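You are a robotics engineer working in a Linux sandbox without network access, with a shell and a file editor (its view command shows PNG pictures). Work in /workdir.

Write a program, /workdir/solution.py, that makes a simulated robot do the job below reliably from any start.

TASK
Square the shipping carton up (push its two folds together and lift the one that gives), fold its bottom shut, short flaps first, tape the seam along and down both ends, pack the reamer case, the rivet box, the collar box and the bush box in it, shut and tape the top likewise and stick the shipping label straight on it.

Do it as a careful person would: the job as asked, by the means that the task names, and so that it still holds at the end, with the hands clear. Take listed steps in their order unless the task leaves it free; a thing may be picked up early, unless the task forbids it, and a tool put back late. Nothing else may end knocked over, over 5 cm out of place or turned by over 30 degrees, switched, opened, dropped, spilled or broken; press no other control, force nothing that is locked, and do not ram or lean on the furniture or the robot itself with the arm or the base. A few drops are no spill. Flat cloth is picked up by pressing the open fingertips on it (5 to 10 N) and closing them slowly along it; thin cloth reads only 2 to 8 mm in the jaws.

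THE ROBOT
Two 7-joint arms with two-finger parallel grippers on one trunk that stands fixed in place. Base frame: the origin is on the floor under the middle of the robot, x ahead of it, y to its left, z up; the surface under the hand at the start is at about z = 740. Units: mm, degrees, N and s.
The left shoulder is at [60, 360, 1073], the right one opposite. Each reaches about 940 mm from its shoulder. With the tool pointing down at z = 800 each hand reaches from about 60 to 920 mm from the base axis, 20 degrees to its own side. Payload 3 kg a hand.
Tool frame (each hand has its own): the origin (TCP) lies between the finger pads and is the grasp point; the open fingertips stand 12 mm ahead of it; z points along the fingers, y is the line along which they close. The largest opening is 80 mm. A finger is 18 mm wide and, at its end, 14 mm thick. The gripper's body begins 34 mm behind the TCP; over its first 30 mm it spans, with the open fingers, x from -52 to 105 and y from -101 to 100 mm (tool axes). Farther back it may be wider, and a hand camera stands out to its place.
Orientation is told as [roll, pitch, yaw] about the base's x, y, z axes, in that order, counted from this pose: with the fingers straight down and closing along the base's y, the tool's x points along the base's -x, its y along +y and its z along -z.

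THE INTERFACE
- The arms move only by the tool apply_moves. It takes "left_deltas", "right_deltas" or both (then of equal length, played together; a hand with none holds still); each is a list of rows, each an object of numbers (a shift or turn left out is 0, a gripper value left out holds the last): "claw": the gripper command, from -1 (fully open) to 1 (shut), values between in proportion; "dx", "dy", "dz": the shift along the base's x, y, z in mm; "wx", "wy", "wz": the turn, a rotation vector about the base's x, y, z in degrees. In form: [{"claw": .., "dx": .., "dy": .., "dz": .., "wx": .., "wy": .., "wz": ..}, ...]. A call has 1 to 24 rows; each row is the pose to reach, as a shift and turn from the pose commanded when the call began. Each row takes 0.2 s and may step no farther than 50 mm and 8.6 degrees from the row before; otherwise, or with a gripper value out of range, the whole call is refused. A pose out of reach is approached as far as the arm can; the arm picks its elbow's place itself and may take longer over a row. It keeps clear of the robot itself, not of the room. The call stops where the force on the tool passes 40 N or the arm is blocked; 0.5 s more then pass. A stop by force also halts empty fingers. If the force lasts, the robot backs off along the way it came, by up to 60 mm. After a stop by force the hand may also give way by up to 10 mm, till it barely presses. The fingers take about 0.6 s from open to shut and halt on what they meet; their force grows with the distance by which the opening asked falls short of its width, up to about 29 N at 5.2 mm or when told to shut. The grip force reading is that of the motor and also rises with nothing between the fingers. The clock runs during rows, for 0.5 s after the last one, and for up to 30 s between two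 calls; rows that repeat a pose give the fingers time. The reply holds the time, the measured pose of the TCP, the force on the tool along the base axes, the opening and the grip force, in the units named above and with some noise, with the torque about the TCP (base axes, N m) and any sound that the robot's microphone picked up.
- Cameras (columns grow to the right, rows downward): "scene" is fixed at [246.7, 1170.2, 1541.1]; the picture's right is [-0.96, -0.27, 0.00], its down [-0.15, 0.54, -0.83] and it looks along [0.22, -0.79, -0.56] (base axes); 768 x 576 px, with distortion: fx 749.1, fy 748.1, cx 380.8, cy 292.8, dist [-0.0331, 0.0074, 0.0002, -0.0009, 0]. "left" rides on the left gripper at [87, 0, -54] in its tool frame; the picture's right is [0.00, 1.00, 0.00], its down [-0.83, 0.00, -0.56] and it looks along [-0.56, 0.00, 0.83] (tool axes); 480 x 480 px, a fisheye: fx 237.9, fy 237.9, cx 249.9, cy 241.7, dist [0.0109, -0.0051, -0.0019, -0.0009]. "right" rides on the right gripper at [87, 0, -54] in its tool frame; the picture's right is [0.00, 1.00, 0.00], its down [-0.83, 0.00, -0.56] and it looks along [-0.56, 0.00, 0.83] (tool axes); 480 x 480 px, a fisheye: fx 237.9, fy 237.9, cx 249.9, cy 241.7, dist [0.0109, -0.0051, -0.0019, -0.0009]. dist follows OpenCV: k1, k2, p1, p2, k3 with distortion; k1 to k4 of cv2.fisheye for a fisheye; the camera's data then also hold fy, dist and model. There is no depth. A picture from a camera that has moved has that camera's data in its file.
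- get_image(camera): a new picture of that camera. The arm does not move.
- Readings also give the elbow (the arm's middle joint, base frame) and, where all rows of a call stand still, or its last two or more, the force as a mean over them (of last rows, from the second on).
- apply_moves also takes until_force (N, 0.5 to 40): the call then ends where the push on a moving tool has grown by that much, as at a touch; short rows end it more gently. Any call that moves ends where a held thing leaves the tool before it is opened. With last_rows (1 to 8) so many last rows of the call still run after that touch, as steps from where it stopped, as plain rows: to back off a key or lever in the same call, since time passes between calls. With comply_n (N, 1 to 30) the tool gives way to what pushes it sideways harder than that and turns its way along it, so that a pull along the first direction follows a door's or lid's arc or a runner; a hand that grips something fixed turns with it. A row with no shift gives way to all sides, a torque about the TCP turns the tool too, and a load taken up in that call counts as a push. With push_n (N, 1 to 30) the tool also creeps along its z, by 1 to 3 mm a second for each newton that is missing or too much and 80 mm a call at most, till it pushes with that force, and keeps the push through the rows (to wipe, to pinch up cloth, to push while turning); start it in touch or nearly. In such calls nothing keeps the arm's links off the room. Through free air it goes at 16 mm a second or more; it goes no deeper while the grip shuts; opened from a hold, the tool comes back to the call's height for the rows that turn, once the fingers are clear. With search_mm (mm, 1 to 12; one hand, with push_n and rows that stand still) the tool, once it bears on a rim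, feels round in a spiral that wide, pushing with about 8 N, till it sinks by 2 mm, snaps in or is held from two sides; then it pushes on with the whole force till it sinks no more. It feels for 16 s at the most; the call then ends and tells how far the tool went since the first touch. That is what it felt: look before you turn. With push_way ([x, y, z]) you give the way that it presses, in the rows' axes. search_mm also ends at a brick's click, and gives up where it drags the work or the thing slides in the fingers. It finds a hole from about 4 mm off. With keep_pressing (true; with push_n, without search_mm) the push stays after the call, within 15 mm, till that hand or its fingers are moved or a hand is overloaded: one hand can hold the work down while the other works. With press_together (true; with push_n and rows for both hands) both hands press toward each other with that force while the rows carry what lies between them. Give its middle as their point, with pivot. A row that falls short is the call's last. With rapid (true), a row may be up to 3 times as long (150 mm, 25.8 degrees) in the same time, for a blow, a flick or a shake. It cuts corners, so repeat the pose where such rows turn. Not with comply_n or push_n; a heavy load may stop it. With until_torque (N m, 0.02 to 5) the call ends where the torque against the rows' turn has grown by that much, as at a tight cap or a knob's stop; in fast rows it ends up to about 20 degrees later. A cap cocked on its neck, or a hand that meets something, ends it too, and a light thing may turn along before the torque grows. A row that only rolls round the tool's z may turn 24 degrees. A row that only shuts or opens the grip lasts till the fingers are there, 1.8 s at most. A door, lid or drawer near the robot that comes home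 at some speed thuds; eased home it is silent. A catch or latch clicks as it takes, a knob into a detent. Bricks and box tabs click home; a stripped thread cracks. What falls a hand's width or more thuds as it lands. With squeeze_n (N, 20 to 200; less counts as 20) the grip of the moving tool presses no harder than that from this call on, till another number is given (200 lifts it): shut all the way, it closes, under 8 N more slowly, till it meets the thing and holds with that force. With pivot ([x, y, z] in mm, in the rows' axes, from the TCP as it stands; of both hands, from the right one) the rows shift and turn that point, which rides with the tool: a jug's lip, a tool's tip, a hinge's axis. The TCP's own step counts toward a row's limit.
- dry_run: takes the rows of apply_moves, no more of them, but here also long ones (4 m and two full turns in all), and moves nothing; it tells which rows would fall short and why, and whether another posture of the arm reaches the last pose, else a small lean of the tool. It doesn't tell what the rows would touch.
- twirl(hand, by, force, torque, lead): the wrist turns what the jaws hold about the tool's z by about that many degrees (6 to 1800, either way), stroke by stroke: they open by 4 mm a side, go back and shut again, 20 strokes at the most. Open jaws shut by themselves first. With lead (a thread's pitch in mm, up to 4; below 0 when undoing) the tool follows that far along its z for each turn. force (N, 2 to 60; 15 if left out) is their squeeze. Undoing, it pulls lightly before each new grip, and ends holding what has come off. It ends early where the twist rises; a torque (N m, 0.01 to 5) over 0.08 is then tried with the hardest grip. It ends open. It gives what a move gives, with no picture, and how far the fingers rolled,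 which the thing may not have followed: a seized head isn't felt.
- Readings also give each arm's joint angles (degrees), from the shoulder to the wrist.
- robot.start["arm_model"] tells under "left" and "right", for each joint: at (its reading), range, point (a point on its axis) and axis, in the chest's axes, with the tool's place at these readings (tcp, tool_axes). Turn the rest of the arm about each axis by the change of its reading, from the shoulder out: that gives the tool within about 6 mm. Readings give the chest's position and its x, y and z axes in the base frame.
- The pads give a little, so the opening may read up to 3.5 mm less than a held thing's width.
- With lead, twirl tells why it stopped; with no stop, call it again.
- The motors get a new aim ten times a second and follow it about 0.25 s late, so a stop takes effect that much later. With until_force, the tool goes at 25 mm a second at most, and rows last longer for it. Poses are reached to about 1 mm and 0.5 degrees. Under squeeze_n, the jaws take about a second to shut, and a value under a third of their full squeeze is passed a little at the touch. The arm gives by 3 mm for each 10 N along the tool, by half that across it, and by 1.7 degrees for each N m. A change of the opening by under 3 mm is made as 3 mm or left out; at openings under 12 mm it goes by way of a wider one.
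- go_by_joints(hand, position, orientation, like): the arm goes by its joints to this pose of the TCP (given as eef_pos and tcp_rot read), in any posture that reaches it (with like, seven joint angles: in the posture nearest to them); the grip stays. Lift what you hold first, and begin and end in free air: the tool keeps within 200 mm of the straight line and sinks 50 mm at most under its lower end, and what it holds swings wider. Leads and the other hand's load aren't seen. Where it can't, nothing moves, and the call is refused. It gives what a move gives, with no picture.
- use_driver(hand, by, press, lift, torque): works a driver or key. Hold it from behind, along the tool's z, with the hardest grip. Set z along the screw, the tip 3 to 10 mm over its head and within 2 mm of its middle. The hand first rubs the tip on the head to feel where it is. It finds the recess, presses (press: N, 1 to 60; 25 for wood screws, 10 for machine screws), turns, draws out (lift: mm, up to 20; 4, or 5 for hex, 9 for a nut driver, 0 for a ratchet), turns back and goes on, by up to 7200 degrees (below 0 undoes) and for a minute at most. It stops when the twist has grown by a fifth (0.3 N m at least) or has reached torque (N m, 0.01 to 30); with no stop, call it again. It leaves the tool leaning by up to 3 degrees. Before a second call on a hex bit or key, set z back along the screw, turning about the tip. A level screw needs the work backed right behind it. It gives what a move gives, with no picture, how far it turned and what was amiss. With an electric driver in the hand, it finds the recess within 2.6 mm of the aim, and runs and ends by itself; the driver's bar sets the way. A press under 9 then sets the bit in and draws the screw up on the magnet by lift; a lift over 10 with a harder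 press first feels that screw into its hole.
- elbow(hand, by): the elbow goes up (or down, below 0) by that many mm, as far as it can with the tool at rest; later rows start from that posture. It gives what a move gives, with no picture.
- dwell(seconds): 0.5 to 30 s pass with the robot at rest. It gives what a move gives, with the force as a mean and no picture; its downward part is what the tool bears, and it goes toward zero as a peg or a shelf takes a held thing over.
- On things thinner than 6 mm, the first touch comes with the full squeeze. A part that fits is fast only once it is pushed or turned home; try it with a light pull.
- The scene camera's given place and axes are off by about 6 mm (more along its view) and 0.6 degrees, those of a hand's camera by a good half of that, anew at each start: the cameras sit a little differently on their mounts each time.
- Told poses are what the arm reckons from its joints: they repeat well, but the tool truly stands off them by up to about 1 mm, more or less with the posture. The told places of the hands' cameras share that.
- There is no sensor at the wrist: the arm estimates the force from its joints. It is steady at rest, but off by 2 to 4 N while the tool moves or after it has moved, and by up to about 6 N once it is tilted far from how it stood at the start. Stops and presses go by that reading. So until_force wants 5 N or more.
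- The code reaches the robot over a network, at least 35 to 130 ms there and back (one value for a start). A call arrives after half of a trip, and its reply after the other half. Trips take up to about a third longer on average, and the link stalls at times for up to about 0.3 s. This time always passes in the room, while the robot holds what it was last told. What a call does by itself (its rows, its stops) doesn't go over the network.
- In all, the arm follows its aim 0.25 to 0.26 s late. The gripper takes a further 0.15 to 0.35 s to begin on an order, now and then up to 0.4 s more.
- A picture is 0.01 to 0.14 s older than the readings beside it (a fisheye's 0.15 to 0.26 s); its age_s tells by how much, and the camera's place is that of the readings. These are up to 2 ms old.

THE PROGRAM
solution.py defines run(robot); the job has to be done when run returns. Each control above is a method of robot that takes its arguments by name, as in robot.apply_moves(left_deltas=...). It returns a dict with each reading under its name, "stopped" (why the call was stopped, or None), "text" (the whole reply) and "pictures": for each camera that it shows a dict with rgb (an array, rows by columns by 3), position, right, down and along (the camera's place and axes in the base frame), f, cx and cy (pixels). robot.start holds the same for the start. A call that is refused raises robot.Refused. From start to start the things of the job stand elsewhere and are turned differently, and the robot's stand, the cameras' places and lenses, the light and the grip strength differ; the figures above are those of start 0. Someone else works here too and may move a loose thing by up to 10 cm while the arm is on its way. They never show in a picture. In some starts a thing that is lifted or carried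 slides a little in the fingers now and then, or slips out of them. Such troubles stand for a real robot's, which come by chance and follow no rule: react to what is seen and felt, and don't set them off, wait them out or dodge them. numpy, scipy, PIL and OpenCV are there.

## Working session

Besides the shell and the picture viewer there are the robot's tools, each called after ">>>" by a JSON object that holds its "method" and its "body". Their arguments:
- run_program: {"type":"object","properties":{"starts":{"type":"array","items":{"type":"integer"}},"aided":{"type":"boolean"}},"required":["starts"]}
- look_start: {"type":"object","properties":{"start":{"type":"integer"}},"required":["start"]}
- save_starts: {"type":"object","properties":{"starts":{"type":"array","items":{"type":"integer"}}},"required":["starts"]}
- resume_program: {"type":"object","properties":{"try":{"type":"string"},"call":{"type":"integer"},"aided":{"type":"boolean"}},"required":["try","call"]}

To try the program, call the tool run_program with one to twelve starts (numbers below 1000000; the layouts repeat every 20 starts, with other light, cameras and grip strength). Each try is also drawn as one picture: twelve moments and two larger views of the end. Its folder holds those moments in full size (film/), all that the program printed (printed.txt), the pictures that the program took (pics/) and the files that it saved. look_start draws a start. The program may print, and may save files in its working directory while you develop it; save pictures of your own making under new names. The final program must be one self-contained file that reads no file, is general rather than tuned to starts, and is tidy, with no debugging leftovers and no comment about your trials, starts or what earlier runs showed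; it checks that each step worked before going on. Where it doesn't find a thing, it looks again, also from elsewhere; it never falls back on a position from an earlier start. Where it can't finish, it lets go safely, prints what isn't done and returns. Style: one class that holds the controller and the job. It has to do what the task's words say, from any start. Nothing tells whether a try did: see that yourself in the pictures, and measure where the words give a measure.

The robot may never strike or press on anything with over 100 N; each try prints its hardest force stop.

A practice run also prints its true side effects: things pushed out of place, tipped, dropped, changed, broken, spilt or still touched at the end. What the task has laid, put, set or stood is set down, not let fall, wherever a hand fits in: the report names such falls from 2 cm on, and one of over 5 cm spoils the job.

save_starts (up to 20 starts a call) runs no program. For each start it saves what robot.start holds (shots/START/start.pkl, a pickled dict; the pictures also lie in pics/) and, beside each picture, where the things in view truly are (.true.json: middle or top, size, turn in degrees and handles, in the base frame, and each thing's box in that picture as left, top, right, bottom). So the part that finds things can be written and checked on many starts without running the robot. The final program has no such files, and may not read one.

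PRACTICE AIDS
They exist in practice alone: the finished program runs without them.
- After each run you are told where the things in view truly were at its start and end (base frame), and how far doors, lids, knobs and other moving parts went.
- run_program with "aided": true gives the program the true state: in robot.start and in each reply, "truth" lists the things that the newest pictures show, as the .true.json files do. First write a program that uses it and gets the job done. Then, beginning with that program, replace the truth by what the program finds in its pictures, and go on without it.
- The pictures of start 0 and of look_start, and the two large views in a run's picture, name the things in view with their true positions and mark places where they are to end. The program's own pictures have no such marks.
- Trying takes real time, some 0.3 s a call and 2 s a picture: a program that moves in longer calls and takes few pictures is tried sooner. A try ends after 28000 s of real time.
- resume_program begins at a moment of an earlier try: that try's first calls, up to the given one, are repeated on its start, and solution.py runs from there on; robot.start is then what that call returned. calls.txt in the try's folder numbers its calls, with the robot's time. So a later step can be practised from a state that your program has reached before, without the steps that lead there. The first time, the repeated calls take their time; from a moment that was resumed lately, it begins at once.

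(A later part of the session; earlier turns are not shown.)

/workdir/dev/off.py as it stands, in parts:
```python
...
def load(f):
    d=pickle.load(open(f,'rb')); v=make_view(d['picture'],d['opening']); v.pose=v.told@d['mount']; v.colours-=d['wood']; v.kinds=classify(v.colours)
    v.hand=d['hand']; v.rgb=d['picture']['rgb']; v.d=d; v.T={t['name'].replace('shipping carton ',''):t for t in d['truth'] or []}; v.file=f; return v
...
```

```bash
cd /workdir; ./lg 058_start48 330 | sed -n 1,14p; grep -n "slide_flat" runs/058_start48/log.txt | cut -c1-700 | head -4; ls runs/058_start48 | head -30
```

```text
STEP survey #0
#1 t=2.8 look_over L [535 230 1121] [0 19 0] F[-1 -1 1] o0g19 R [535 -230 1121] [0 19 0] F[1 2 0] o0g20 
#4 t=6.2 look_over L [579 220 983] [0 9 40] F[-1 -1 2] o80 R [579 -220 983] [0 9 -40] F[2 1 -1] o80 
#7 t=11.3 look_over L [507 234 983] [0 9 -100] F[1 -2 2] o80 R [507 -233 983] [0 9 100] F[1 0 0] o80 
 SEEN shipping carton [409. -22.8 740. ] -1.2 fit [0.73] err [-0. -1.8] -0.2 tilt 0
 SEEN red tape gun [350.8 -425.1 769. ] 13.9 fit [0.69] err [-0.2 -2.1] 1.9 tilt 0
 SEEN shipping label [676.7 -276.7 815. ] -11.2 fit [0.44] err [-0.3 -1.7] -0.2 tilt 0
 SEEN rivet box [363.6 170.3 776. ] 75.0 fit [0.54] err [-3.4 -0.7] -0.0 tilt 0
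 SEEN collar box [483.4 436.2 776. ] 16.6 fit [0.59] err [-1.6 -1.8] 0.6 tilt 0
 SEEN bush box [436.9 275. 774. ] -53.0 fit [0.52] err [-2.1 -2. ] -1.0 tilt 0
 SEEN reamer case [548.4 210.8 764. ] 46.6 fit [0.5] err [-0.6 -2.2] 0.6 tilt 0
 SURVEY spot [515. 104.5] slant 4 edges 208.0 564.0 leaflet [685.8 48. ]
STEP square #9
#10 t=23.8 stand_by L [480 445 1060] [0 0 0] F[0 0 1] o80 R [480 -236 1060] [0 0 0] F[1 0 -1] o80 
82:#70 t=129.6 slide_flat L [387  -1 900] [ 0  0 36] F[-1  0  2] M[0.05, -0.13, 0.04] o60 Q[-16  13  62 139 -20  36  98] R [547 -46 936] [   0    0 -176] F[1 1 0] M[-0.23, 0.01, -0.07] o60 Q[ 144  -50 -102  116  -56   66 -115] 
83:#71 t=130.4 slide_flat L [388  -8 900] [ 0  0 36] F[-1  0  1] M[0.01, -0.02, 0.0] o60 Q[-14  14  61 138 -21  37  99] R [551 -34 932] [   0    0 -172] F[1 1 1] M[0.01, 0.03, -0.05] o60 Q[ 147  -52 -103  114  -57   66 -119]  left hand out of reach, approached as far as the arm can: row 1 (row 1: the arm would meet the other arm; short by 14.0 mm and 1.0 degrees) right hand out of reach, approached as far as the arm can: row 1 (row 1: the arm would meet the other arm; short by 10.0 mm and 3.0 degrees)
100:#87 t=161.4 slide_flat L [421  71 952] [ 0  0 29] F[1 0 3] M[0.14, -0.01, 0.01] o60 Q[  1  -5  38 143   4  41  64] R [544 -34 951] [  0   0 152] F[0 2 0] M[-0.19, 0.02, -0.04] o60 Q[144 -63 -93 113 -66  78 -78]  left hand out of reach, approached as far as the arm can: row 20 (row 20: the arm would meet the other arm; short by 4.0 mm and 0.0 degrees)
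117:#103 t=190.2 slide_flat L [421  72 953] [ 0  0 29] F[0 0 2] M[-0.11, 0.06, -0.03] o60 Q[  3  -5  36 143   4  41  64] R [544 -34 951] [  0   0 152] F[0 0 2] M[-0.04, 0.03, -0.11] o60 Q[144 -64 -93 113 -66  78 -78]  left hand out of reach, approached as far as the arm can: row 20 (row 20: the arm would meet the other arm; short by 4.0 mm and 0.0 degrees)
calls.txt
film
film.png
log.txt
pics
printed.txt
solution.py
state_0000.pkl
state_0009.pkl
state_0018.pkl
state_0071.pkl
state_0087.pkl
state_0103.pkl
state_0119.pkl
state_0135.pkl
v_002_look_over_left.pkl
v_003_look_over_right.pkl
v_005_look_over_left.pkl
v_006_look_over_right.pkl
v_008_look_over_left.pkl
v_009_look_over_right.pkl
v_011_make_room_left.pkl
v_012_make_room_right.pkl
v_015_hover_left.pkl
v_020_mishap_left.pkl
v_021_mishap_right.pkl
v_032_make_room_left.pkl
v_033_make_room_right.pkl
v_036_hover_left.pkl
v_045_set_aside_left.pkl
```

```bash
cd /workdir; grep -h "slide_flat" runs/0[45]*/log.txt | grep -v "^ " | head -5 | cut -c1-300; for r in runs/0[3-5]*; do f=$(grep -m1 "SEEN shipping carton" $r/log.txt 2>/dev/null); [ -n "$f" ] && echo $(basename $r) $f; done | awk '{print $1,$5,$6,$7,$8,$9}' | sort -t_ -k2 | uniq -f1 | head -50
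```

```text
#15 t=31.0 slide_flat L [610 -35 785] [   0    0 -162] F[ 1 -1 -1] M[0.07, -0.15, 0.09] o60 Q[  40   45   -4   96    5   39 -129] R [ 372 -112  786] [ 0  0 18] F[ 0 -1  0] M[0.24, -0.17, -0.11] o60 Q[ 33  15   4 155  -7  10  26] 
#16 t=32.6 slide_flat L [611 -35 765] [   0    0 -162] F[ 0 -1  0] M[-0.03, -0.2, 0.19] o60 Q[  39   48   -4   94    5   38 -129] R [ 374 -112  764] [ 0  0 18] F[ 0 -1  0] M[0.25, -0.2, -0.19] o60 Q[ 34  20   3 153  -8   7  26] 
#17 t=34.3 slide_flat L [611 -35 761] [   0    0 -162] F[-1  0 10] M[-0.01, -0.03, 0.12] o60 Q[  39   48   -4   94    5   37 -129] R [ 374 -112  765] [ 0  0 18] F[-2  0 10] M[0.08, -0.16, -0.22] o60 Q[ 34  20   2 153  -9   7  27] 
#18 t=37.7 slide_flat L [607  80 761] [   0    0 -114] F[ 1 -2  9] M[0.04, -0.3, 0.11] o60 Q[ 39  41 -11 111  16  30 -97] R [ 504 -147  765] [ 0  0 66] F[-4 -2  8] M[0.12, -0.1, 0.04] o60 Q[  9  28  13 136 -22  18 -25] 
#19 t=38.6 slide_flat L [606  81 812] [   0    0 -114] F[ 1  0 -2] M[0.04, 0.01, 0.13] o60 Q[ 40  34 -13 113  13  35 -95] R [ 504 -148  817] [ 0  0 66] F[0 0 0] M[0.14, -0.09, 0.07] o60 Q[  5  20  19 138 -16  24 -29] 
052_start21 [405.5 59.5 740. ] -107.3
053_start21 [405.6 59.6 740. ] -107.4
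051_start23 [402.9 21.8 740. ] -90.2
053_start23 [403.1 21.8 740. ] -90.3
052_start23 [403.2 22.1 740. ] -90.3
048_start23 [403.2 22.1 740. ] -90.4
057_start23 [403.2 22.4 740. ] -90.4
047_start24 [430.3 -39.8 740. ] -75.3
051_start33 [521. 31.6 740. ] -100.9
052_start34 [378.4 -60. 740. ] -89.2
053_start34 [378.6 -59.4 740. ] -89.4
051_start34 [378.9 -59.5 740. ] -89.5
052_start35 [403. 19.1 740. ] -90.0
053_start35 [403. 20.5 740. ] -90.2
047_start37 [ 488.7 -130.6 740. ]
048_start37 [ 489. -130.8 740. ]
051_start38 [413.9 -48.3 740. ] -104.3
058_start40 [502.6 196.6 740. ] -79.6
057_start40 [502.6 196.9 740. ] -79.7
058_start41 [406.9 55. 740. ] -107.3
057_start41 [407.1 55. 740. ] -107.3
057_start48 [409. -22.5 740. ] -1.2
058_start48 [409. -22.8 740. ] -1.2
```

```bash
cd /workdir; ls runs | tr '\n' ' '; echo; for r in runs/*start8 runs/*start28 runs/*start48; do echo == $r; grep -E "SEEN shipping carton|slide_flat" $r/log.txt | cut -c1-250 | head -8; done; grep -n "between = \|before, between" src_047/*.py src_051/*.py src_053/*.py
```

```text
002_start16 003_start16 004_start16 005_start16 006_start16 007_start16 008_start16 009_start16 010_start16 011_start16 012_start16 013_start16 014_start16 015_start16 016_start16 017_start16 018_start16 019_start16 020_start16 021_start16 022_start16 023_start16 024_start16 025_start16 026_start16 027_start16 028_start16 029_start16 030_start16 031_start16 032_start16 033_start16 034_start0 034_start1 035_start1 035_start10 035_start11 035_start12 035_start2 035_start3 035_start4 035_start5 035_start6 035_start7 035_start8 035_start9 036_start13 036_start14 036_start15 036_start16 036_start17 036_start18 036_start19 037_start16 038_start16 039_start16 040_start10 040_start8 041_start16 042_start16 043_start16 044_start16 045_start16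 046_start24 046_start28 046_start32 046_start37 047_start24 047_start37 048_start23 048_start37 049_start37 050_start37 051_start23 051_start33 051_start34 051_start38 052_start21 052_start23 052_start34 052_start35 053_start21 053_start23 053_start34 053_start35 054_start21 055_start21 056_start21 057_start23 057_start40 057_start41 057_start48 058_start23 058_start40 058_start41 058_start48 
== runs/035_start8
== runs/040_start8
== runs/046_start28
== runs/057_start48
    SEEN shipping carton [409.  -22.5 740. ] -1.2 fit [0.73] err [-0.  -1.5] -0.2 tilt 0
== runs/058_start48
    SEEN shipping carton [409.  -22.8 740. ] -1.2 fit [0.73] err [-0.  -1.8] -0.2 tilt 0
#70 t=129.6 slide_flat L [387  -1 900] [ 0  0 36] F[-1  0  2] M[0.05, -0.13, 0.04] o60 Q[-16  13  62 139 -20  36  98] R [547 -46 936] [   0    0 -176] F[1 1 0] M[-0.23, 0.01, -0.07] o60 Q[ 144  -50 -102  116  -56   66 -115] 
#71 t=130.4 slide_flat L [388  -8 900] [ 0  0 36] F[-1  0  1] M[0.01, -0.02, 0.0] o60 Q[-14  14  61 138 -21  37  99] R [551 -34 932] [   0    0 -172] F[1 1 1] M[0.01, 0.03, -0.05] o60 Q[ 147  -52 -103  114  -57   66 -119]  left hand out of reach, app
#87 t=161.4 slide_flat L [421  71 952] [ 0  0 29] F[1 0 3] M[0.14, -0.01, 0.01] o60 Q[  1  -5  38 143   4  41  64] R [544 -34 951] [  0   0 152] F[0 2 0] M[-0.19, 0.02, -0.04] o60 Q[144 -63 -93 113 -66  78 -78]  left hand out of reach, approached as 
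#103 t=190.2 slide_flat L [421  72 953] [ 0  0 29] F[0 0 2] M[-0.11, 0.06, -0.03] o60 Q[  3  -5  36 143   4  41  64] R [544 -34 951] [  0   0 152] F[0 0 2] M[-0.04, 0.03, -0.11] o60 Q[144 -64 -93 113 -66  78 -78]  left hand out of reach, approached a
#119 t=218.9 slide_flat L [421  72 952] [ 0  0 29] F[-2  0  3] M[0.09, -0.27, 0.11] o60 Q[  3  -5  36 143   4  42  64] R [544 -34 951] [  0   0 152] F[2 1 1] M[0.01, 0.25, -0.08] o60 Q[144 -64 -93 113 -66  78 -78]  left hand out of reach, approached 
#135 t=247.7 slide_flat L [421  71 953] [ 0  0 29] F[0 0 1] M[0.05, -0.1, -0.01] o60 Q[  3  -5  36 143   4  41  64] R [544 -34 952] [  0   0 152] F[1 1 1] M[-0.12, 0.07, -0.14] o60 Q[144 -63 -93 113 -66  78 -78]  left hand out of reach, approached as
src_047/p4_job.py:192:            between = shift(75, 0, 0) @ turn(Z, wrap(-90 - yaw_of(self.carton)) / -2)
src_051/p4_job.py:222:            before, between = self.carton, shift(75, 0, 0) @ turn(Z, wrap(-90 - yaw_of(self.carton)) / -2)
src_053/p4_job.py:226:            before, between = self.carton, shift(75, 0, 0) @ turn(Z, wrap(-90 - yaw_of(self.carton)) / -2)
```

```bash
cd /workdir; python3 - <<'E'
import json,glob
for k in range(20):
    for f in glob.glob(f'shots/{k}/pics/*scene*.true.json'):
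        T=json.load(open(f))
        T=T if isinstance(T,list) else T.get('things',T)
        for t in T:
            if t['name']=='shipping carton': print(k,t['centre'],t['yaw'])
E
```

```text
0 [502.0, 198.0, 742.0] -80.0
1 [405.0, 57.0, 742.0] -107.0
2 [438.0, -53.0, 742.0] -66.0
3 [402.0, 20.0, 742.0] -90.0
4 [429.0, -42.0, 742.0] -76.0
5 [549.0, -183.0, 742.0] -81.0
6 [427.0, -86.0, 742.0] -88.0
7 [502.0, -80.0, 742.0] -90.0
8 [409.0, -21.0, 742.0] -1.0
9 [475.0, -37.0, 742.0] -83.0
11 [616.0, -34.0, 742.0] -63.0
12 [587.0, -151.0, 742.0] -110.0
13 [522.0, 33.0, 742.0] -101.0
14 [377.0, -59.0, 742.0] -89.0
15 [402.0, 20.0, 742.0] -90.0
16 [502.0, -30.0, 742.0] -90.0
17 [488.0, -132.0, 742.0] -110.0
18 [414.0, -50.0, 742.0] -104.0
19 [424.0, 18.0, 742.0] -74.0
```

```bash
cd /workdir; ls runs/046_start28 runs/040_start8 runs/040_start10| head -40; grep -v "^ " runs/046_start28/log.txt | cut -c1-220 | head -40; cat runs/046_start28/printed.txt | tail -5; grep -rh "carton" shots/10/pics/*.json | head -3 | cut -c1-400
```

```text
runs/040_start10:
calls.txt
film
film.png
log.txt
pics
printed.txt
solution.py

runs/040_start8:
calls.txt
film
film.png
log.txt
pics
printed.txt
solution.py

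runs/046_start28:
calls.txt
film
film.png
log.txt
pics
printed.txt
solution.py
#1 t=1.4 look_over L [ 535  230 1121] [ 0 19  0] F[ 1 -1  1] M[-0.13, -0.04, 0.0] o0 Q[  8   0   6 108   4  90  13] R [ 535 -230 1121] [ 0 19  0] F[1 2 0] M[0.08, 0.09, -0.12] o0 Q[ 13   0   0 109   5  90  13] 
           ~~~~~~~~~^^^^^^^^
  File "solution.py", line 1156, in look
    pickle.dump(dict(hand=h,tag=tag,picture=s.now['pictures'][h],truth=s.now.get('truth'),opening=s.opening(h),tool=s.pose(h),mount=s.mount[h],wood=s.wood[h],carton=s.carton,boxes=dict(s.boxes),gun=s.gun,label=s.label,n=s.n),open(f'v_{s.n:03}_{tag}_{h}.pkl','wb'))
                                            ~~~~~~~~~~~~~~~~~^^^
KeyError: 'left'
{"time_s": 0.0, "things": [{"name": "reamer case", "centre": [553.0, 458.0, 752.0], "size": [125.0, 40.0, 24.0], "yaw": -26.0, "tilt": 0, "foot_top_z": [740.0, 764.0], "box": [288, 181, 347, 251]}, {"name": "shipping carton inside", "top": [517.0, 10.0, 818.0], "size": [198.0, 138.0], "yaw": -138.0}, {"name": "rivet box", "centre": [421.0, 272.0, 758.0], "size": [85.0, 55.0, 36.0], "yaw": 112.0, "
{"time_s": 0.0, "things": [{"name": "reamer case", "centre": [553.0, 458.0, 752.0], "size": [125.0, 40.0, 24.0], "yaw": -26.0, "tilt": 0, "foot_top_z": [740.0, 764.0], "box": [475, 168, 519, 234]}, {"name": "shipping carton inside", "top": [517.0, 10.0, 818.0], "size": [198.0, 138.0], "yaw": -138.0}, {"name": "rivet box", "centre": [421.0, 272.0, 758.0], "size": [85.0, 55.0, 36.0], "yaw": 112.0, "
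{"time_s": 0.0, "things": [{"name": "reamer case", "centre": [553.0, 458.0, 752.0], "size": [125.0, 40.0, 24.0], "yaw": -26.0, "tilt": 0, "foot_top_z": [740.0, 764.0]}, {"name": "shipping carton inside", "top": [517.0, 10.0, 818.0], "size": [198.0, 138.0], "yaw": -138.0}, {"name": "rivet box", "centre": [421.0, 272.0, 758.0], "size": [85.0, 55.0, 36.0], "yaw": 112.0, "tilt": 0, "foot_top_z": [740.
```

View /workdir/runs/058_start48/film.png

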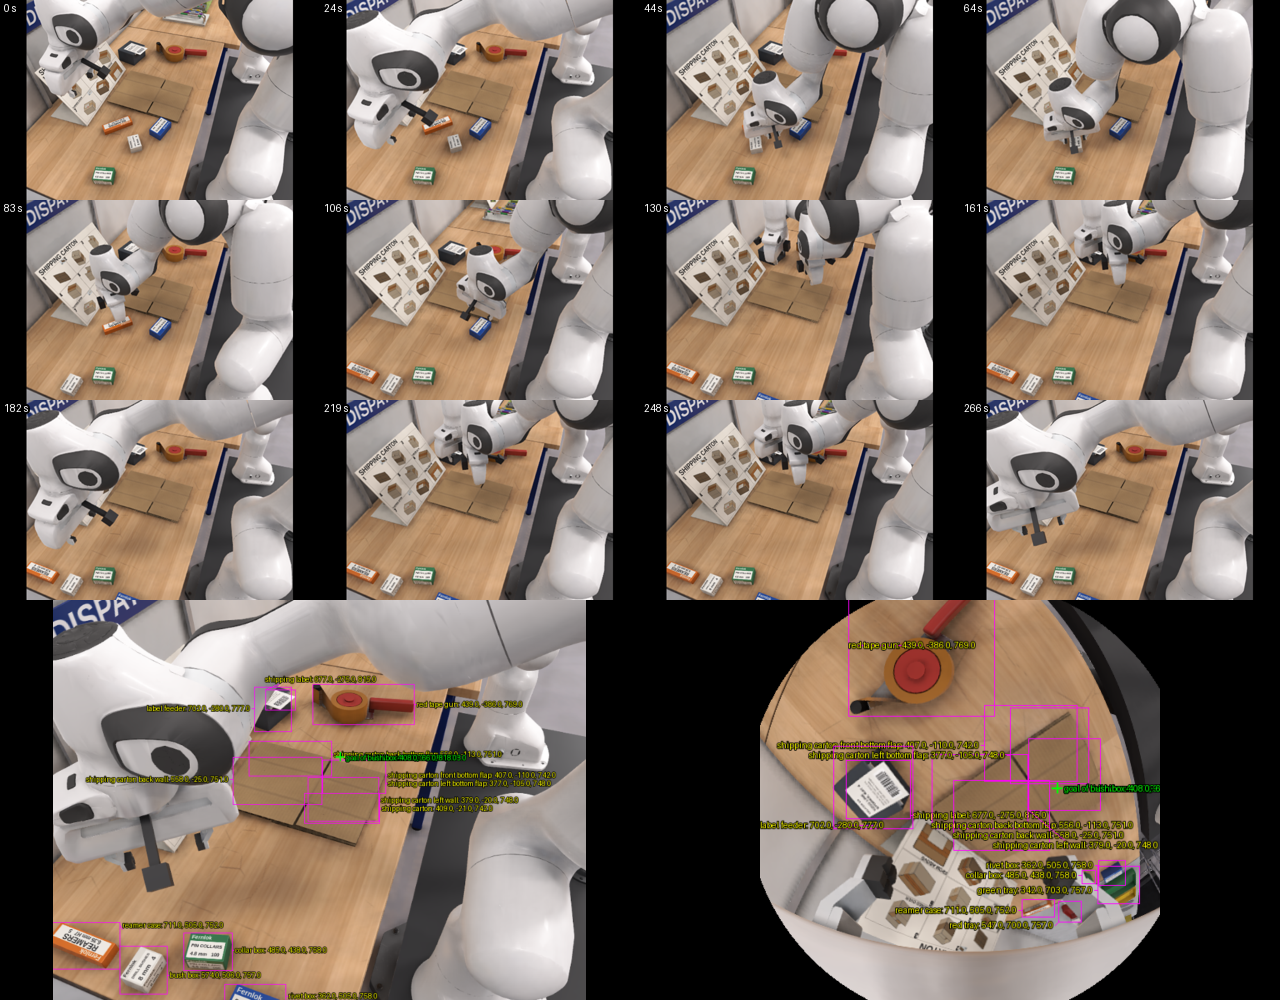

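```bash
cd /workdir; grep -n -A32 "def slide_flat" runs/040_start8/solution.py | cut -c1-170; grep "slide" runs/040_start8/log.txt | cut -c1-260|head -8; grep "slide" runs/040_start10/log.txt | cut -c1-260|head -8; cat runs/040_start8/printed.txt | head
```

```text
418:    def slide_flat(self):
419-        """Press the fingertips of both hands on the flat carton and slide it to the working spot."""
420-        for _ in range(5):
421-            path = self.slide_path(self.carton)
422-            far, angle = apart(path[0], path[-1])
423-            if far < 10 and angle < 3:
424-                return
425-            between = shift(75, 0, 0) @ turn(Z, wrap(-90 - yaw_of(self.carton)) / -2)
426-
427-            def hands(pose, height):
428-                return [pose @ between @ tool(125 * outward + height * Z, -Z, outward) for outward in (-X, X)]
429-
430-            self.travel(*hands(self.carton, 45), height=900, opening=60)
431-            self.both([hands(self.carton, 24)], mm=5)
432-            self.both([hands(self.carton, 24)], hold=5, push_n=9)
433-            self.both([hands(pose, 24) for pose in path], mm=15, deg=5, hold=1, push_n=9)
434-            self.both([hands(path[-1], 80)])
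435-            self.find_flat()
436-        raise Trouble("the flat carton could not be slid to the working spot")
437-
438-    @staticmethod
439-    def on_folds(flat, angle, lift, pinch, lean_left=0.0, lean_right=0.0):
440-        """Both hands on the folds of a carton opened by angle, its front wall lifted by lift."""
441-        corner = np.array([105, 0, 3 * max(cos(lift), cos(angle - lift))])
442-        first = corner + 210 * np.array([-cos(lift), 0, sin(lift)])
443-        second = corner + 150 * np.array([cos(angle - lift), 0, sin(angle - lift)])
444-        inward = pinch * (second - first) / np.linalg.norm(second - first)
445-        card_left = 3 * max(sin(lift + lean_left), sin(angle - lift - lean_left))
446-        card_right = 3 * max(sin(angle - lift + lean_right), sin(lift - lean_right))
447-        left = frame(first + inward, rot(Y, -lean_left)) @ tool((-9 - card_left, 0, 11), -Z, -X)
448-        right = frame(second - inward, rot(Y, lean_right)) @ tool(
449-            (9 + card_right, 0, 11 - 5 * min(1, angle / 30) * (angle > lift)), -Z, X)
450-        left[2, 3] = max(left[2, 3], 1.5 + 12 * cos(lean_left) + 9 * sin(lean_left))
#15 t=31.0 slide_flat L [610 -35 785] [   0    0 -162] F[ 1 -1 -1] M[0.07, -0.15, 0.09] o60 Q[  40   45   -4   96    5   39 -129] R [ 372 -112  786] [ 0  0 18] F[ 0 -1  0] M[0.24, -0.17, -0.11] o60 Q[ 33  15   4 155  -7  10  26] 
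#16 t=32.6 slide_flat L [611 -35 765] [   0    0 -162] F[ 0 -1  0] M[-0.03, -0.2, 0.19] o60 Q[  39   48   -4   94    5   38 -129] R [ 374 -112  764] [ 0  0 18] F[ 0 -1  0] M[0.25, -0.2, -0.19] o60 Q[ 34  20   3 153  -8   7  26] 
#17 t=34.3 slide_flat L [611 -35 761] [   0    0 -162] F[-1  0 10] M[-0.01, -0.03, 0.12] o60 Q[  39   48   -4   94    5   37 -129] R [ 374 -112  765] [ 0  0 18] F[-2  0 10] M[0.08, -0.16, -0.22] o60 Q[ 34  20   2 153  -9   7  27] 
#18 t=37.7 slide_flat L [607  80 761] [   0    0 -114] F[ 1 -2  9] M[0.04, -0.3, 0.11] o60 Q[ 39  41 -11 111  16  30 -97] R [ 504 -147  765] [ 0  0 66] F[-4 -2  8] M[0.12, -0.1, 0.04] o60 Q[  9  28  13 136 -22  18 -25] 
#19 t=38.6 slide_flat L [606  81 812] [   0    0 -114] F[ 1  0 -2] M[0.04, 0.01, 0.13] o60 Q[ 40  34 -13 113  13  35 -95] R [ 504 -148  817] [ 0  0 66] F[0 0 0] M[0.14, -0.09, 0.07] o60 Q[  5  20  19 138 -16  24 -29] 
```

```bash
cd /workdir; ./ctx 058_start23 5 14 230 | head -64; grep -E "SURVEY|SEEN (red|shipping label)" runs/058_start23/log.txt | head -5
```

```text
 SEEN red tape gun [315.9 -441.3 769. ] 0.7 fit [0.74] err [-1.1 0.7] 0.7 tilt 0
#126 t=289.9 grasp_gun R [369 -441 830] [0 0 1] F[0 1 0] o50 
#127 t=293.1 grasp_gun R [369 -441 769] [0 0 1] F[0 0 0] o50 
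#128 t=295.2 grasp_gun R [369 -441 769] [0 0 1] F[1 0 0] o22g35 
#130 t=300.4 tape R [516 -108 955] [90 80 -2] F[3 -5 0] o0g26 stopped in row 21 (right hand): the held thing left the tool; the commanded pose is now the measured one
MISHAP stopped in row 21 (right hand): the held thing left the tool
#140 t=309.4 go_by_joints L [480 386 1060] [0 0 -50] F[-1 0 0] o80 
#142 t=315.2 go_by_joints R [480 -293 1060] [0 0 50] F[1 1 0] o20 
#143 t=318.9 find_carton L [643 177 1066] [0 -18 -135] F[-1 0 1] o80 R [393 -72 1066] [0 -18 45] F[0 0 1] o20 
 CARTON [518.3 62.1] yaw 0.6 moved 10 flaps [54 52 86 88] shear 4 fit 0.44; err [0.8 2.6] Bb=50 Bt=0 fbf=52 ftf=2 lbf=89 ltf=0 lw=88 rbf=89 rtf=0
#146 t=322.1 find_carton L [643 188 1066] [0 -18 -135] F[0 1 0] o80 R [393 -62 1066] [0 -18 45] F[1 -1 1] o20 
#149 t=326.3 find_carton L [518 247 1054] [0 -11 -90] F[0 1 0] o80 R [518 -122 1055] [0 -11 90] F[0 0 1] o20 
 CARTON [518.1 62. ] yaw 0.1 moved 0 flaps [54 52 90 88] shear 3 fit 0.46; [518. 61.4] yaw -0.2 moved 1 flaps [52 52 86 88] shear 2 fit 0.44; err [0.5 1.9] Bb=50 Bt=0 fbf=52 ftf=2 lbf=89 ltf=0 lw=88 rbf=89 rtf=0
 TAPE 0.0
#152 t=331.5 stand_by L [480 386 1060] [0 0 -50] F[-1 2 1] o80 R [480 -294 1060] [0 0 50] F[0 0 0] o20 
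#153 t=334.8 hover_gun R [404 -440 959] [0 0 0] F[0 0 1] o56 
#155 t=339.2 look_over L [547 253 1083] [0 9 -100] F[0 0 0] o80 R [547 -254 1083] [0 9 100] F[-1 2 0] o80 
 SEEN red tape gun [605.9 -191.2 761. ] -163.7 fit [0.18, 0.58] err [-3.1 1.8] -1.7 tilt 176
#158 t=347.9 hover_gun R [567 -202 951] [0 0 16] F[0 0 0] o56 
 SEEN red tape gun [605.8 -193.4 761. ] -163.3 fit [0.71] err [-3.2 -0.4] -1.3 tilt 176
MISHAP there is no room to grasp the tape gun
#169 t=358.5 go_by_joints L [481 386 1060] [0 0 -50] F[0 1 0] o80 
#171 t=361.9 go_by_joints R [480 -294 1060] [0 0 50] F[0 0 1] o76 
#172 t=365.5 find_carton L [642 177 1066] [0 -18 -135] F[-1 2 0] o80 R [393 -73 1066] [0 -18 45] F[0 0 1] o76 
 CARTON [518.5 62.3] yaw 0.3 moved 10 flaps [54 52 86 88] shear 3 fit 0.46; err [1. 2.8] Bb=50 fbf=52 ftf=2 lbf=89 ltf=0 lw=88 rbf=89 rtf=0
#175 t=368.7 find_carton L [644 187 1067] [0 -18 -135] F[-1 1 -1] o80 R [394 -62 1066] [0 -18 45] F[0 0 1] o76 
#178 t=372.9 find_carton L [519 246 1054] [0 -11 -90] F[0 0 0] o80 R [519 -122 1055] [0 -11 90] F[0 0 2] o76 
 CARTON [518. 61.8] yaw 0.1 moved 1 flaps [54 52 86 88] shear 3 fit 0.45; [517.8 61.5] yaw -0.1 moved 1 flaps [52 50 88 88] shear 2 fit 0.46; err [0.3 2. ] Bb=50 Bt=0 fbf=52 ftf=2 lbf=89 ltf=0 lw=88 rbf=89 rtf=0
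 TAPE 0.0
#181 t=378.1 stand_by L [480 386 1060] [0 0 -50] F[0 0 -1] o80 R [480 -294 1060] [0 0 50] F[0 0 1] o76 
#182 t=380.7 hover_gun R [567 -205 951] [0 0 17] F[0 1 0] o56 
 SEEN red tape gun [606.3 -193.5 761. ] -163.3 fit [0.7] err [-2.7 -0.5] -1.3 tilt 176
MISHAP there is no room to grasp the tape gun
#193 t=390.4 go_by_joints L [480 387 1060] [0 0 -50] F[0 1 -1] o80 
#195 t=393.1 go_by_joints R [480 -294 1060] [0 0 50] F[1 0 1] o76 
#196 t=396.7 find_carton L [642 176 1067] [0 -18 -135] F[0 2 0] o80 R [393 -72 1066] [0 -18 45] F[1 0 1] o76 
 CARTON [518.3 62.3] yaw 0.3 moved 10 flaps [54 52 86 88] shear 3 fit 0.45; err [0.8 2.8] Bb=50 fbf=52 ftf=2 lbf=89 ltf=0 lw=88 rbf=89 rtf=0
#199 t=400.1 find_carton L [643 187 1067] [0 -18 -135] F[-1 2 1] o80 R [394 -62 1066] [0 -18 45] F[0 0 1] o76 
#202 t=404.2 find_carton L [518 246 1055] [0 -11 -90] F[-1 0 0] o80 R [519 -122 1055] [0 -11 90] F[0 0 0] o76 
 CARTON [518.3 62.1] yaw 0.1 moved 0 flaps [54 52 88 88] shear 3 fit 0.45; [518.2 61.7] yaw -0.1 moved 1 flaps [52 50 86 88] shear 2 fit 0.45; err [0.7 2.2] Bb=50 Bt=0 fbf=52 ftf=2 lbf=89 ltf=0 lw=88 rbf=89 rtf=0
 TAPE 0.0
#205 t=409.3 stand_by L [480 386 1060] [0 0 -50] F[0 -2 0] o80 R [480 -294 1060] [0 0 50] F[0 0 1] o76 
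#206 t=412.0 hover_gun R [568 -205 951] [0 0 17] F[0 0 0] o56 
 SEEN red tape gun [605.8 -193.5 761. ] -163.3 fit [0.71] err [-3.2 -0.5] -1.3 tilt 176
MISHAP there is no room to grasp the tape gun
#217 t=421.7 go_by_joints L [480 386 1060] [0 0 -50] F[0 2 1] o80 
#219 t=424.6 go_by_joints R [480 -293 1060] [0 0 50] F[0 1 1] o76 
#220 t=428.2 find_carton L [643 177 1067] [0 -18 -135] F[-1 1 1] o80 R [393 -73 1067] [0 -18 45] F[-1 0 1] o76 
 CARTON [518.2 61.7] yaw 0.6 moved 10 flaps [54 52 86 92] shear 4 fit 0.45; err [0.7 2.2] Bb=50 fbf=52 ftf=2 lbf=89 ltf=0 lw=88 rbf=89 rtf=0
#223 t=431.5 find_carton L [643 186 1067] [0 -18 -135] F[0 -2 1] o80 R [393 -63 1067] [0 -18 45] F[-1 0 1] o76 
#226 t=435.7 find_carton L [518 246 1055] [0 -11 -90] F[0 0 0] o80 R [519 -123 1054] [0 -11 90] F[1 0 0] o76 
 CARTON [517.8 61.2] yaw -0.6 moved 1 flaps [54 52 86 88] shear 2 fit 0.44; [518. 61.4] yaw -0.1 moved 0 flaps [52 52 86 88] shear 2 fit 0.45; err [0.5 1.9] Bb=50 Bt=0 fbf=52 ftf=2 lbf=89 ltf=0 lw=88 rbf=89 rtf=0
 TAPE 0.0
#229 t=440.8 stand_by L [480 386 1060] [0 0 -50] F[-1 0 0] o80 R [480 -294 1060] [0 0 50] F[1 0 0] o76 
#230 t=443.5 hover_gun R [567 -205 951] [0 0 17] F[0 1 1] o56 
 SEEN red tape gun [605.6 -193.7 761. ] -163.3 fit [0.7] err [-3.4 -0.7] -1.3 tilt 176
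MISHAP there is no room to grasp the tape gun
#241 t=453.2 go_by_joints L [480 386 1060] [0 0 -50] F[-1 1 0] o80 
#243 t=456.0 go_by_joints R [480 -293 1060] [0 0 50] F[0 1 1] o76 
#244 t=459.7 find_carton L [642 177 1066] [0 -18 -135] F[0 1 2] o80 R [393 -72 1067] [0 -18 45] F[1 0 1] o76 
 CARTON [517.9 62.2] yaw 0.0 moved 10 flaps [54 52 86 92] shear 3 fit 0.46; err [0.4 2.7] Bb=50 fbf=52 ftf=2 lbf=89 ltf=0 lw=88 rbf=89 rtf=0
#247 t=463.1 find_carton L [643 187 1066] [0 -18 -135] F[-1 0 0] o80 R [393 -62 1067] [0 -18 45] F[0 -1 1] o76 
#250 t=467.3 find_carton L [518 247 1055] [0 -11 -90] F[1 0 0] o80 R [518 -123 1054] [0 -11 90] F[0 0 1] o76 
 CARTON [518. 61.8] yaw -0.1 moved 0 flaps [54 52 86 86] shear 3 fit 0.45; [518.1 61.7] yaw 0.1 moved 1 flaps [52 50 86 88] shear 2 fit 0.47; err [0.6 2.2] Bb=50 Bt=0 fbf=52 ftf=2 lbf=89 ltf=0 lw=88 rbf=89 rtf=0
    SEEN red tape gun [ 318.9 -441.3  769. ] 1.9 fit [0.68] err [1.9 0.7] 1.9 tilt 0
    SEEN shipping label [ 629.1 -333.5  815. ] 0.0 fit [0.42] err [2.1 1.5] 0.0 tilt 0
    SURVEY spot [525.   46.5] slant 0 edges 212.0 520.0 leaflet [689.   17.2]
    SEEN red tape gun [ 315.9 -441.3  769. ] 0.7 fit [0.74] err [-1.1  0.7] 0.7 tilt 0
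    SEEN red tape gun [ 605.9 -191.2  761. ] -163.7 fit [0.18, 0.58] err [-3.1  1.8] -1.7 tilt 176
```

View /workdir/runs/058_start23/film.png

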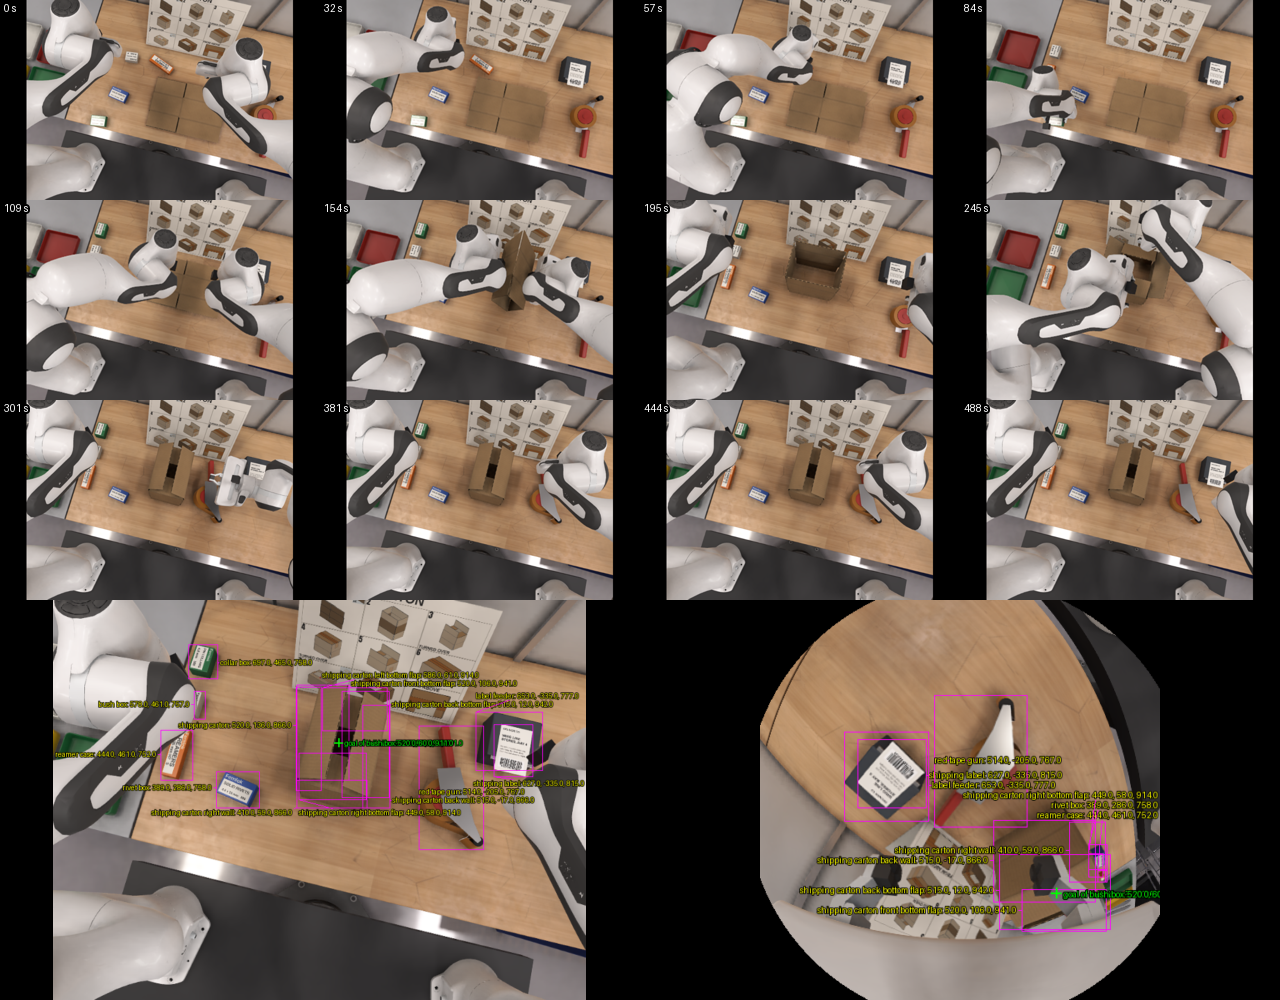

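```bash
cd /workdir; for r in runs/04[6-9]* runs/05*; do grep -A40 "held thing left the tool;" $r/log.txt | grep -E "held thing left the tool;|SEEN" | awk -v r=$(basename $r) '/held thing/{print r, $0; n=0; next} n<1{print "      ",$0; n++}' | sed -E 's/M\[[^]]*\]//; s/Q\[[^]]*\]//; s/: the held.*//; s/ +/ /g' | cut -c1-170; done
```

```text
048_start37 #139 t=308.3 feel_roller R [ 449 -212 1036] [ 51 61 -22] F[-1 -1 0] o0 stopped in row 12 (right hand)
051_start33 #31 t=57.5 pick L [535 205 804] [ 0 0 18] F[1 2 0] o16 stopped in row 3 (left hand)
 SEEN rivet box [307.7 338.2 776. ] 85.0 fit [0.85] err [-1.3 0.2] 0.0 tilt 0
051_start33 #351 t=749.6 pick L [477 363 824] [ 0 0 -55] F[0 1 0] o24 stopped in row 3 (left hand)
 SEEN collar box [482.7 352.7 776. ] 34.0 fit [0.9] err [-1.3 -0.3] -1.0 tilt 0
051_start33 #574 t=1201.2 lay_gun R [ 371 -382 806] [ 0 0 10] F[0 0 0] o0 stopped in row 9 (right hand)
 SEEN shipping label [ 685.2 -337.2 815. ] -24.8 fit [0.56] err [-0.8 -2.2] 0.2 tilt 0
051_start34 #207 t=447.0 run_tape R [197 72 977] [90 24 -2] F[ 2 1 -4] o0 stopped in row 4 (right hand)
051_start38 #32 t=59.1 set_down L [603 249 830] [ 0 0 -61] F[-1 -2 0] o0 stopped in row 6 (left hand)
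 SEEN rivet box [583.5 214.2 776. ] -74.6 fit [0.79] err [0.5 1.2] -0.6 tilt 0
051_start38 #53 t=87.0 pick L [583 215 816] [ 0 0 -75] F[ 0 -2 0] o45 stopped in row 3 (left hand)
 SEEN rivet box [585. 214.7 776. ] -74.6 fit [0.8] err [1. 1.7] 0.4 tilt 0
052_start23 #158 t=367.2 return_gun R [ 370 -441 789] [0 0 0] F[-1 0 1] o0 stopped in row 21 (right hand)
 SEEN red tape gun [ 333.7 -493.3 769. ] 19.3 fit [0.71] err [-0.3 -0.3] 1.3 tilt 0
052_start34 #287 t=600.6 tape R [ 378 -455 844] [ 5 4 10] F[-1 0 -1] o0 stopped in row 5 (right hand)
 SEEN red tape gun [ 316.8 -483.6 769. ] 14.9 fit [0.73] err [-0.2 -0.6] 0.9 tilt 0
053_start34 #299 t=630.4 pick L [551 313 824] [ 0 0 -96] F[0 0 0] o44 stopped in row 3 (left hand)
 SEEN rivet box [553. 319.7 776. ] 83.4 fit [0.44] err [ 2. -0.3] 0.4 tilt 0
058_start23 #130 t=300.4 tape R [ 516 -108 955] [90 80 -2] F[ 3 -5 0] o0g26 stopped in row 21 (right hand)
 SEEN red tape gun [ 605.9 -191.2 761. ] -163.7 fit [0.18, 0.58] err [-3.1 1.8] -1.7 tilt 176
```

```bash
cd /workdir; grep -n -i -B2 -A48 "^def locate_gun" src/p1_see.py; grep -n -A26 "^def held_at" src/p1_see.py; grep -n "^def " src/p1_see.py
```

```text
218-
219-
220:def locate_gun(views, window):
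221-    """Pose of the tape gun and how well it fits. Turned over, it shows its side plate instead of its hub."""
222-    area = widened(window, 250)
223-    handle, low_handle, hub = (chart(views, ["red"], heights, area) for heights in ((22, 36), (14, 28), (58,)))
224-    plate, outline = chart(views, ["pale"], [57], area), np.array([(49, 15), (49, -37), (153, -37), (235, 37)])
225-    right_way = [(0.5, handle, border(-60, 60, -11, 11, -3)), (-0.5, handle, border(-60, 60, -11, 11, 3)),
226-                 (0.5, hub, circle(131, 25, 33)), (-0.5, hub, circle(131, 25, 41))]
227-    turned_over = [(0.5, low_handle, border(-60, 35, -11, 11, -3)), (-0.5, low_handle, border(-60, 35, -11, 11, 3)),
228-                   *((0.5 * side, plate, rim(outline + side * np.array([(4, -4), (4, 4), (-2, 4), (-16, -6)])))
229-                     for side in (1, -1))]
230-    found = []
231-    for terms, height, roll in ((right_way, 29, 0), (turned_over, 21, 180)):
232-        (x, y, yaw), score = match(terms, window, 0, 178, 7, 5, 5)
233-        found.append((level(x, y, TABLE + height, yaw) @ turn(X, roll), score))
234-    return max(found, key=lambda option: option[1])
235-
236-
237-def held_at(view, hand_pose):
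238-    """Where along its handle the fingers hold the gun, and how far the handle lies from their camera.
239-
240-    The handle's end comes into view if it has slid, and it looks the wider the nearer it is.
241-    """
242-    def red(points):
243-        return read(view.kinds["red"], pixels(view, place(hand_pose, points)))
244-
245-    camera = place(np.linalg.inv(hand_pose), view.pose[:3, 3])
246-    band = red(camera + ground(-0.25, 0.26, -0.8, 0.8, 0.005, 1)) > 0.9
247-    width = sum(np.cumprod(half, 1).sum(1) for half in (band[:, 160:], band[:, 159::-1])) * 0.005
248-    xs = np.arange(103)
249-    back = np.array([[(x, y, 13 * np.sign(87 - x)) for y in (-6, 0, 6)] for x in xs])
250-    bare = (red(back).max(1) < 0.3) & (pixels(view, place(hand_pose, back[:, 1]))[:, 1] > 3)
251-    return xs[bare][0] - 62 if bare.any() else GUN_GRIP, 22 / max(0.2, np.percentile(width, (35, 45, 55, 65)).mean())
252-
253-
254-def locate_label(views, window, height=75, feeder=0.3):
255-    """Pose of the label at a height; on its feeder, x points away from the end that stands out."""
256-    area = widened(window, 110)
257-    white, dark = (chart(views, [kind], [height], area, 1.5) for kind in ("white", "dark"))
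258-    terms = [(0.8, white, border(-57, 57, -38, 38, -3)), (-0.8, white, border(-57, 57, -38, 38, 3)),
259-             (feeder, dark, border(-33, 85, -60, 60, -7))]
260-    (x, y, yaw), score = match(terms, window, 0, 80, 5, 8)
261-    return level(x, y, TABLE + height, yaw), score
262-
263-
264-def locate_flat(views, window):
265-    """Pose of the flat carton; the dark slots between its flaps tell which way round it lies."""
266-    area = widened(window, 230)
267-    card, dark = chart(views, ["card"], [7], area, 2.5), chart(views, ["dark"], [10], area, 2.5)
268-    terms = [(0.5 * side, card, border(-180, 180, -126, 126, -side * grown, 25)) for side in (-1, 1) for grown in (4, 12)]
237:def held_at(view, hand_pose):
238-    """Where along its handle the fingers hold the gun, and how far the handle lies from their camera.
239-
240-    The handle's end comes into view if it has slid, and it looks the wider the nearer it is.
241-    """
242-    def red(points):
243-        return read(view.kinds["red"], pixels(view, place(hand_pose, points)))
244-
245-    camera = place(np.linalg.inv(hand_pose), view.pose[:3, 3])
246-    band = red(camera + ground(-0.25, 0.26, -0.8, 0.8, 0.005, 1)) > 0.9
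247-    width = sum(np.cumprod(half, 1).sum(1) for half in (band[:, 160:], band[:, 159::-1])) * 0.005
248-    xs = np.arange(103)
249-    back = np.array([[(x, y, 13 * np.sign(87 - x)) for y in (-6, 0, 6)] for x in xs])
250-    bare = (red(back).max(1) < 0.3) & (pixels(view, place(hand_pose, back[:, 1]))[:, 1] > 3)
251-    return xs[bare][0] - 62 if bare.any() else GUN_GRIP, 22 / max(0.2, np.percentile(width, (35, 45, 55, 65)).mean())
252-
253-
254-def locate_label(views, window, height=75, feeder=0.3):
255-    """Pose of the label at a height; on its feeder, x points away from the end that stands out."""
256-    area = widened(window, 110)
257-    white, dark = (chart(views, [kind], [height], area, 1.5) for kind in ("white", "dark"))
258-    terms = [(0.8, white, border(-57, 57, -38, 38, -3)), (-0.8, white, border(-57, 57, -38, 38, 3)),
259-             (feeder, dark, border(-33, 85, -60, 60, -7))]
260-    (x, y, yaw), score = match(terms, window, 0, 80, 5, 8)
261-    return level(x, y, TABLE + height, yaw), score
262-
263-
5:def fisheye(lens, local):
13:def pixels(view, points):
17:def read(image, where):
25:def ground(x0, x1, y0, y1, step, z=TABLE):
31:def ramp(values, low, high):
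35:def unhidden(lens, shape, opening):
49:def make_view(picture, opening):
58:def wood_colour(view):
66:def classify(colours):
79:def lookup(values, window, step):
83:def chart(views, kinds, heights, window, step=2.0, closed=1):
98:def covered(outlines, window, step=3.0):
106:def laid(trials, points):
113:def border(x0, x1, y0, y1, grown=0.0, spacing=12):
120:def circle(x, y, radius):
124:def search(score, start, reach, step, rounds=4):
136:def match(terms, window, yaw, yaw_reach, step=5, yaw_step=10, rounds=4):
146:def around(point, reach):
150:def widened(window, margin):
154:def features(view):
169:def meet(first, first_rays, second, second_rays):
178:def true_mounts(views):
205:def locate_box(views, name, window, size, taken):
220:def locate_gun(views, window):
237:def held_at(view, hand_pose):
254:def locate_label(views, window, height=75, feeder=0.3):
264:def locate_flat(views, window):
275:def locate_leaflet(views, window):
286:def table_edges(views, leaflet):
295:def eye(point, tilt, yaw):
301:def carton_panels(foot, flaps, shear=0.0):
314:def in_sight(camera, points, panels):
327:def edge_points(panels, spacing):
338:def slopes(view, blur):
344:def edge_score(views, blur, panels, chosen, spacing=12):
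370:def locate_carton(views, guess, foot, expected, reach=110):
396:def taped_share(views, carton):
410:def seen_inside(view, carton, name):
```

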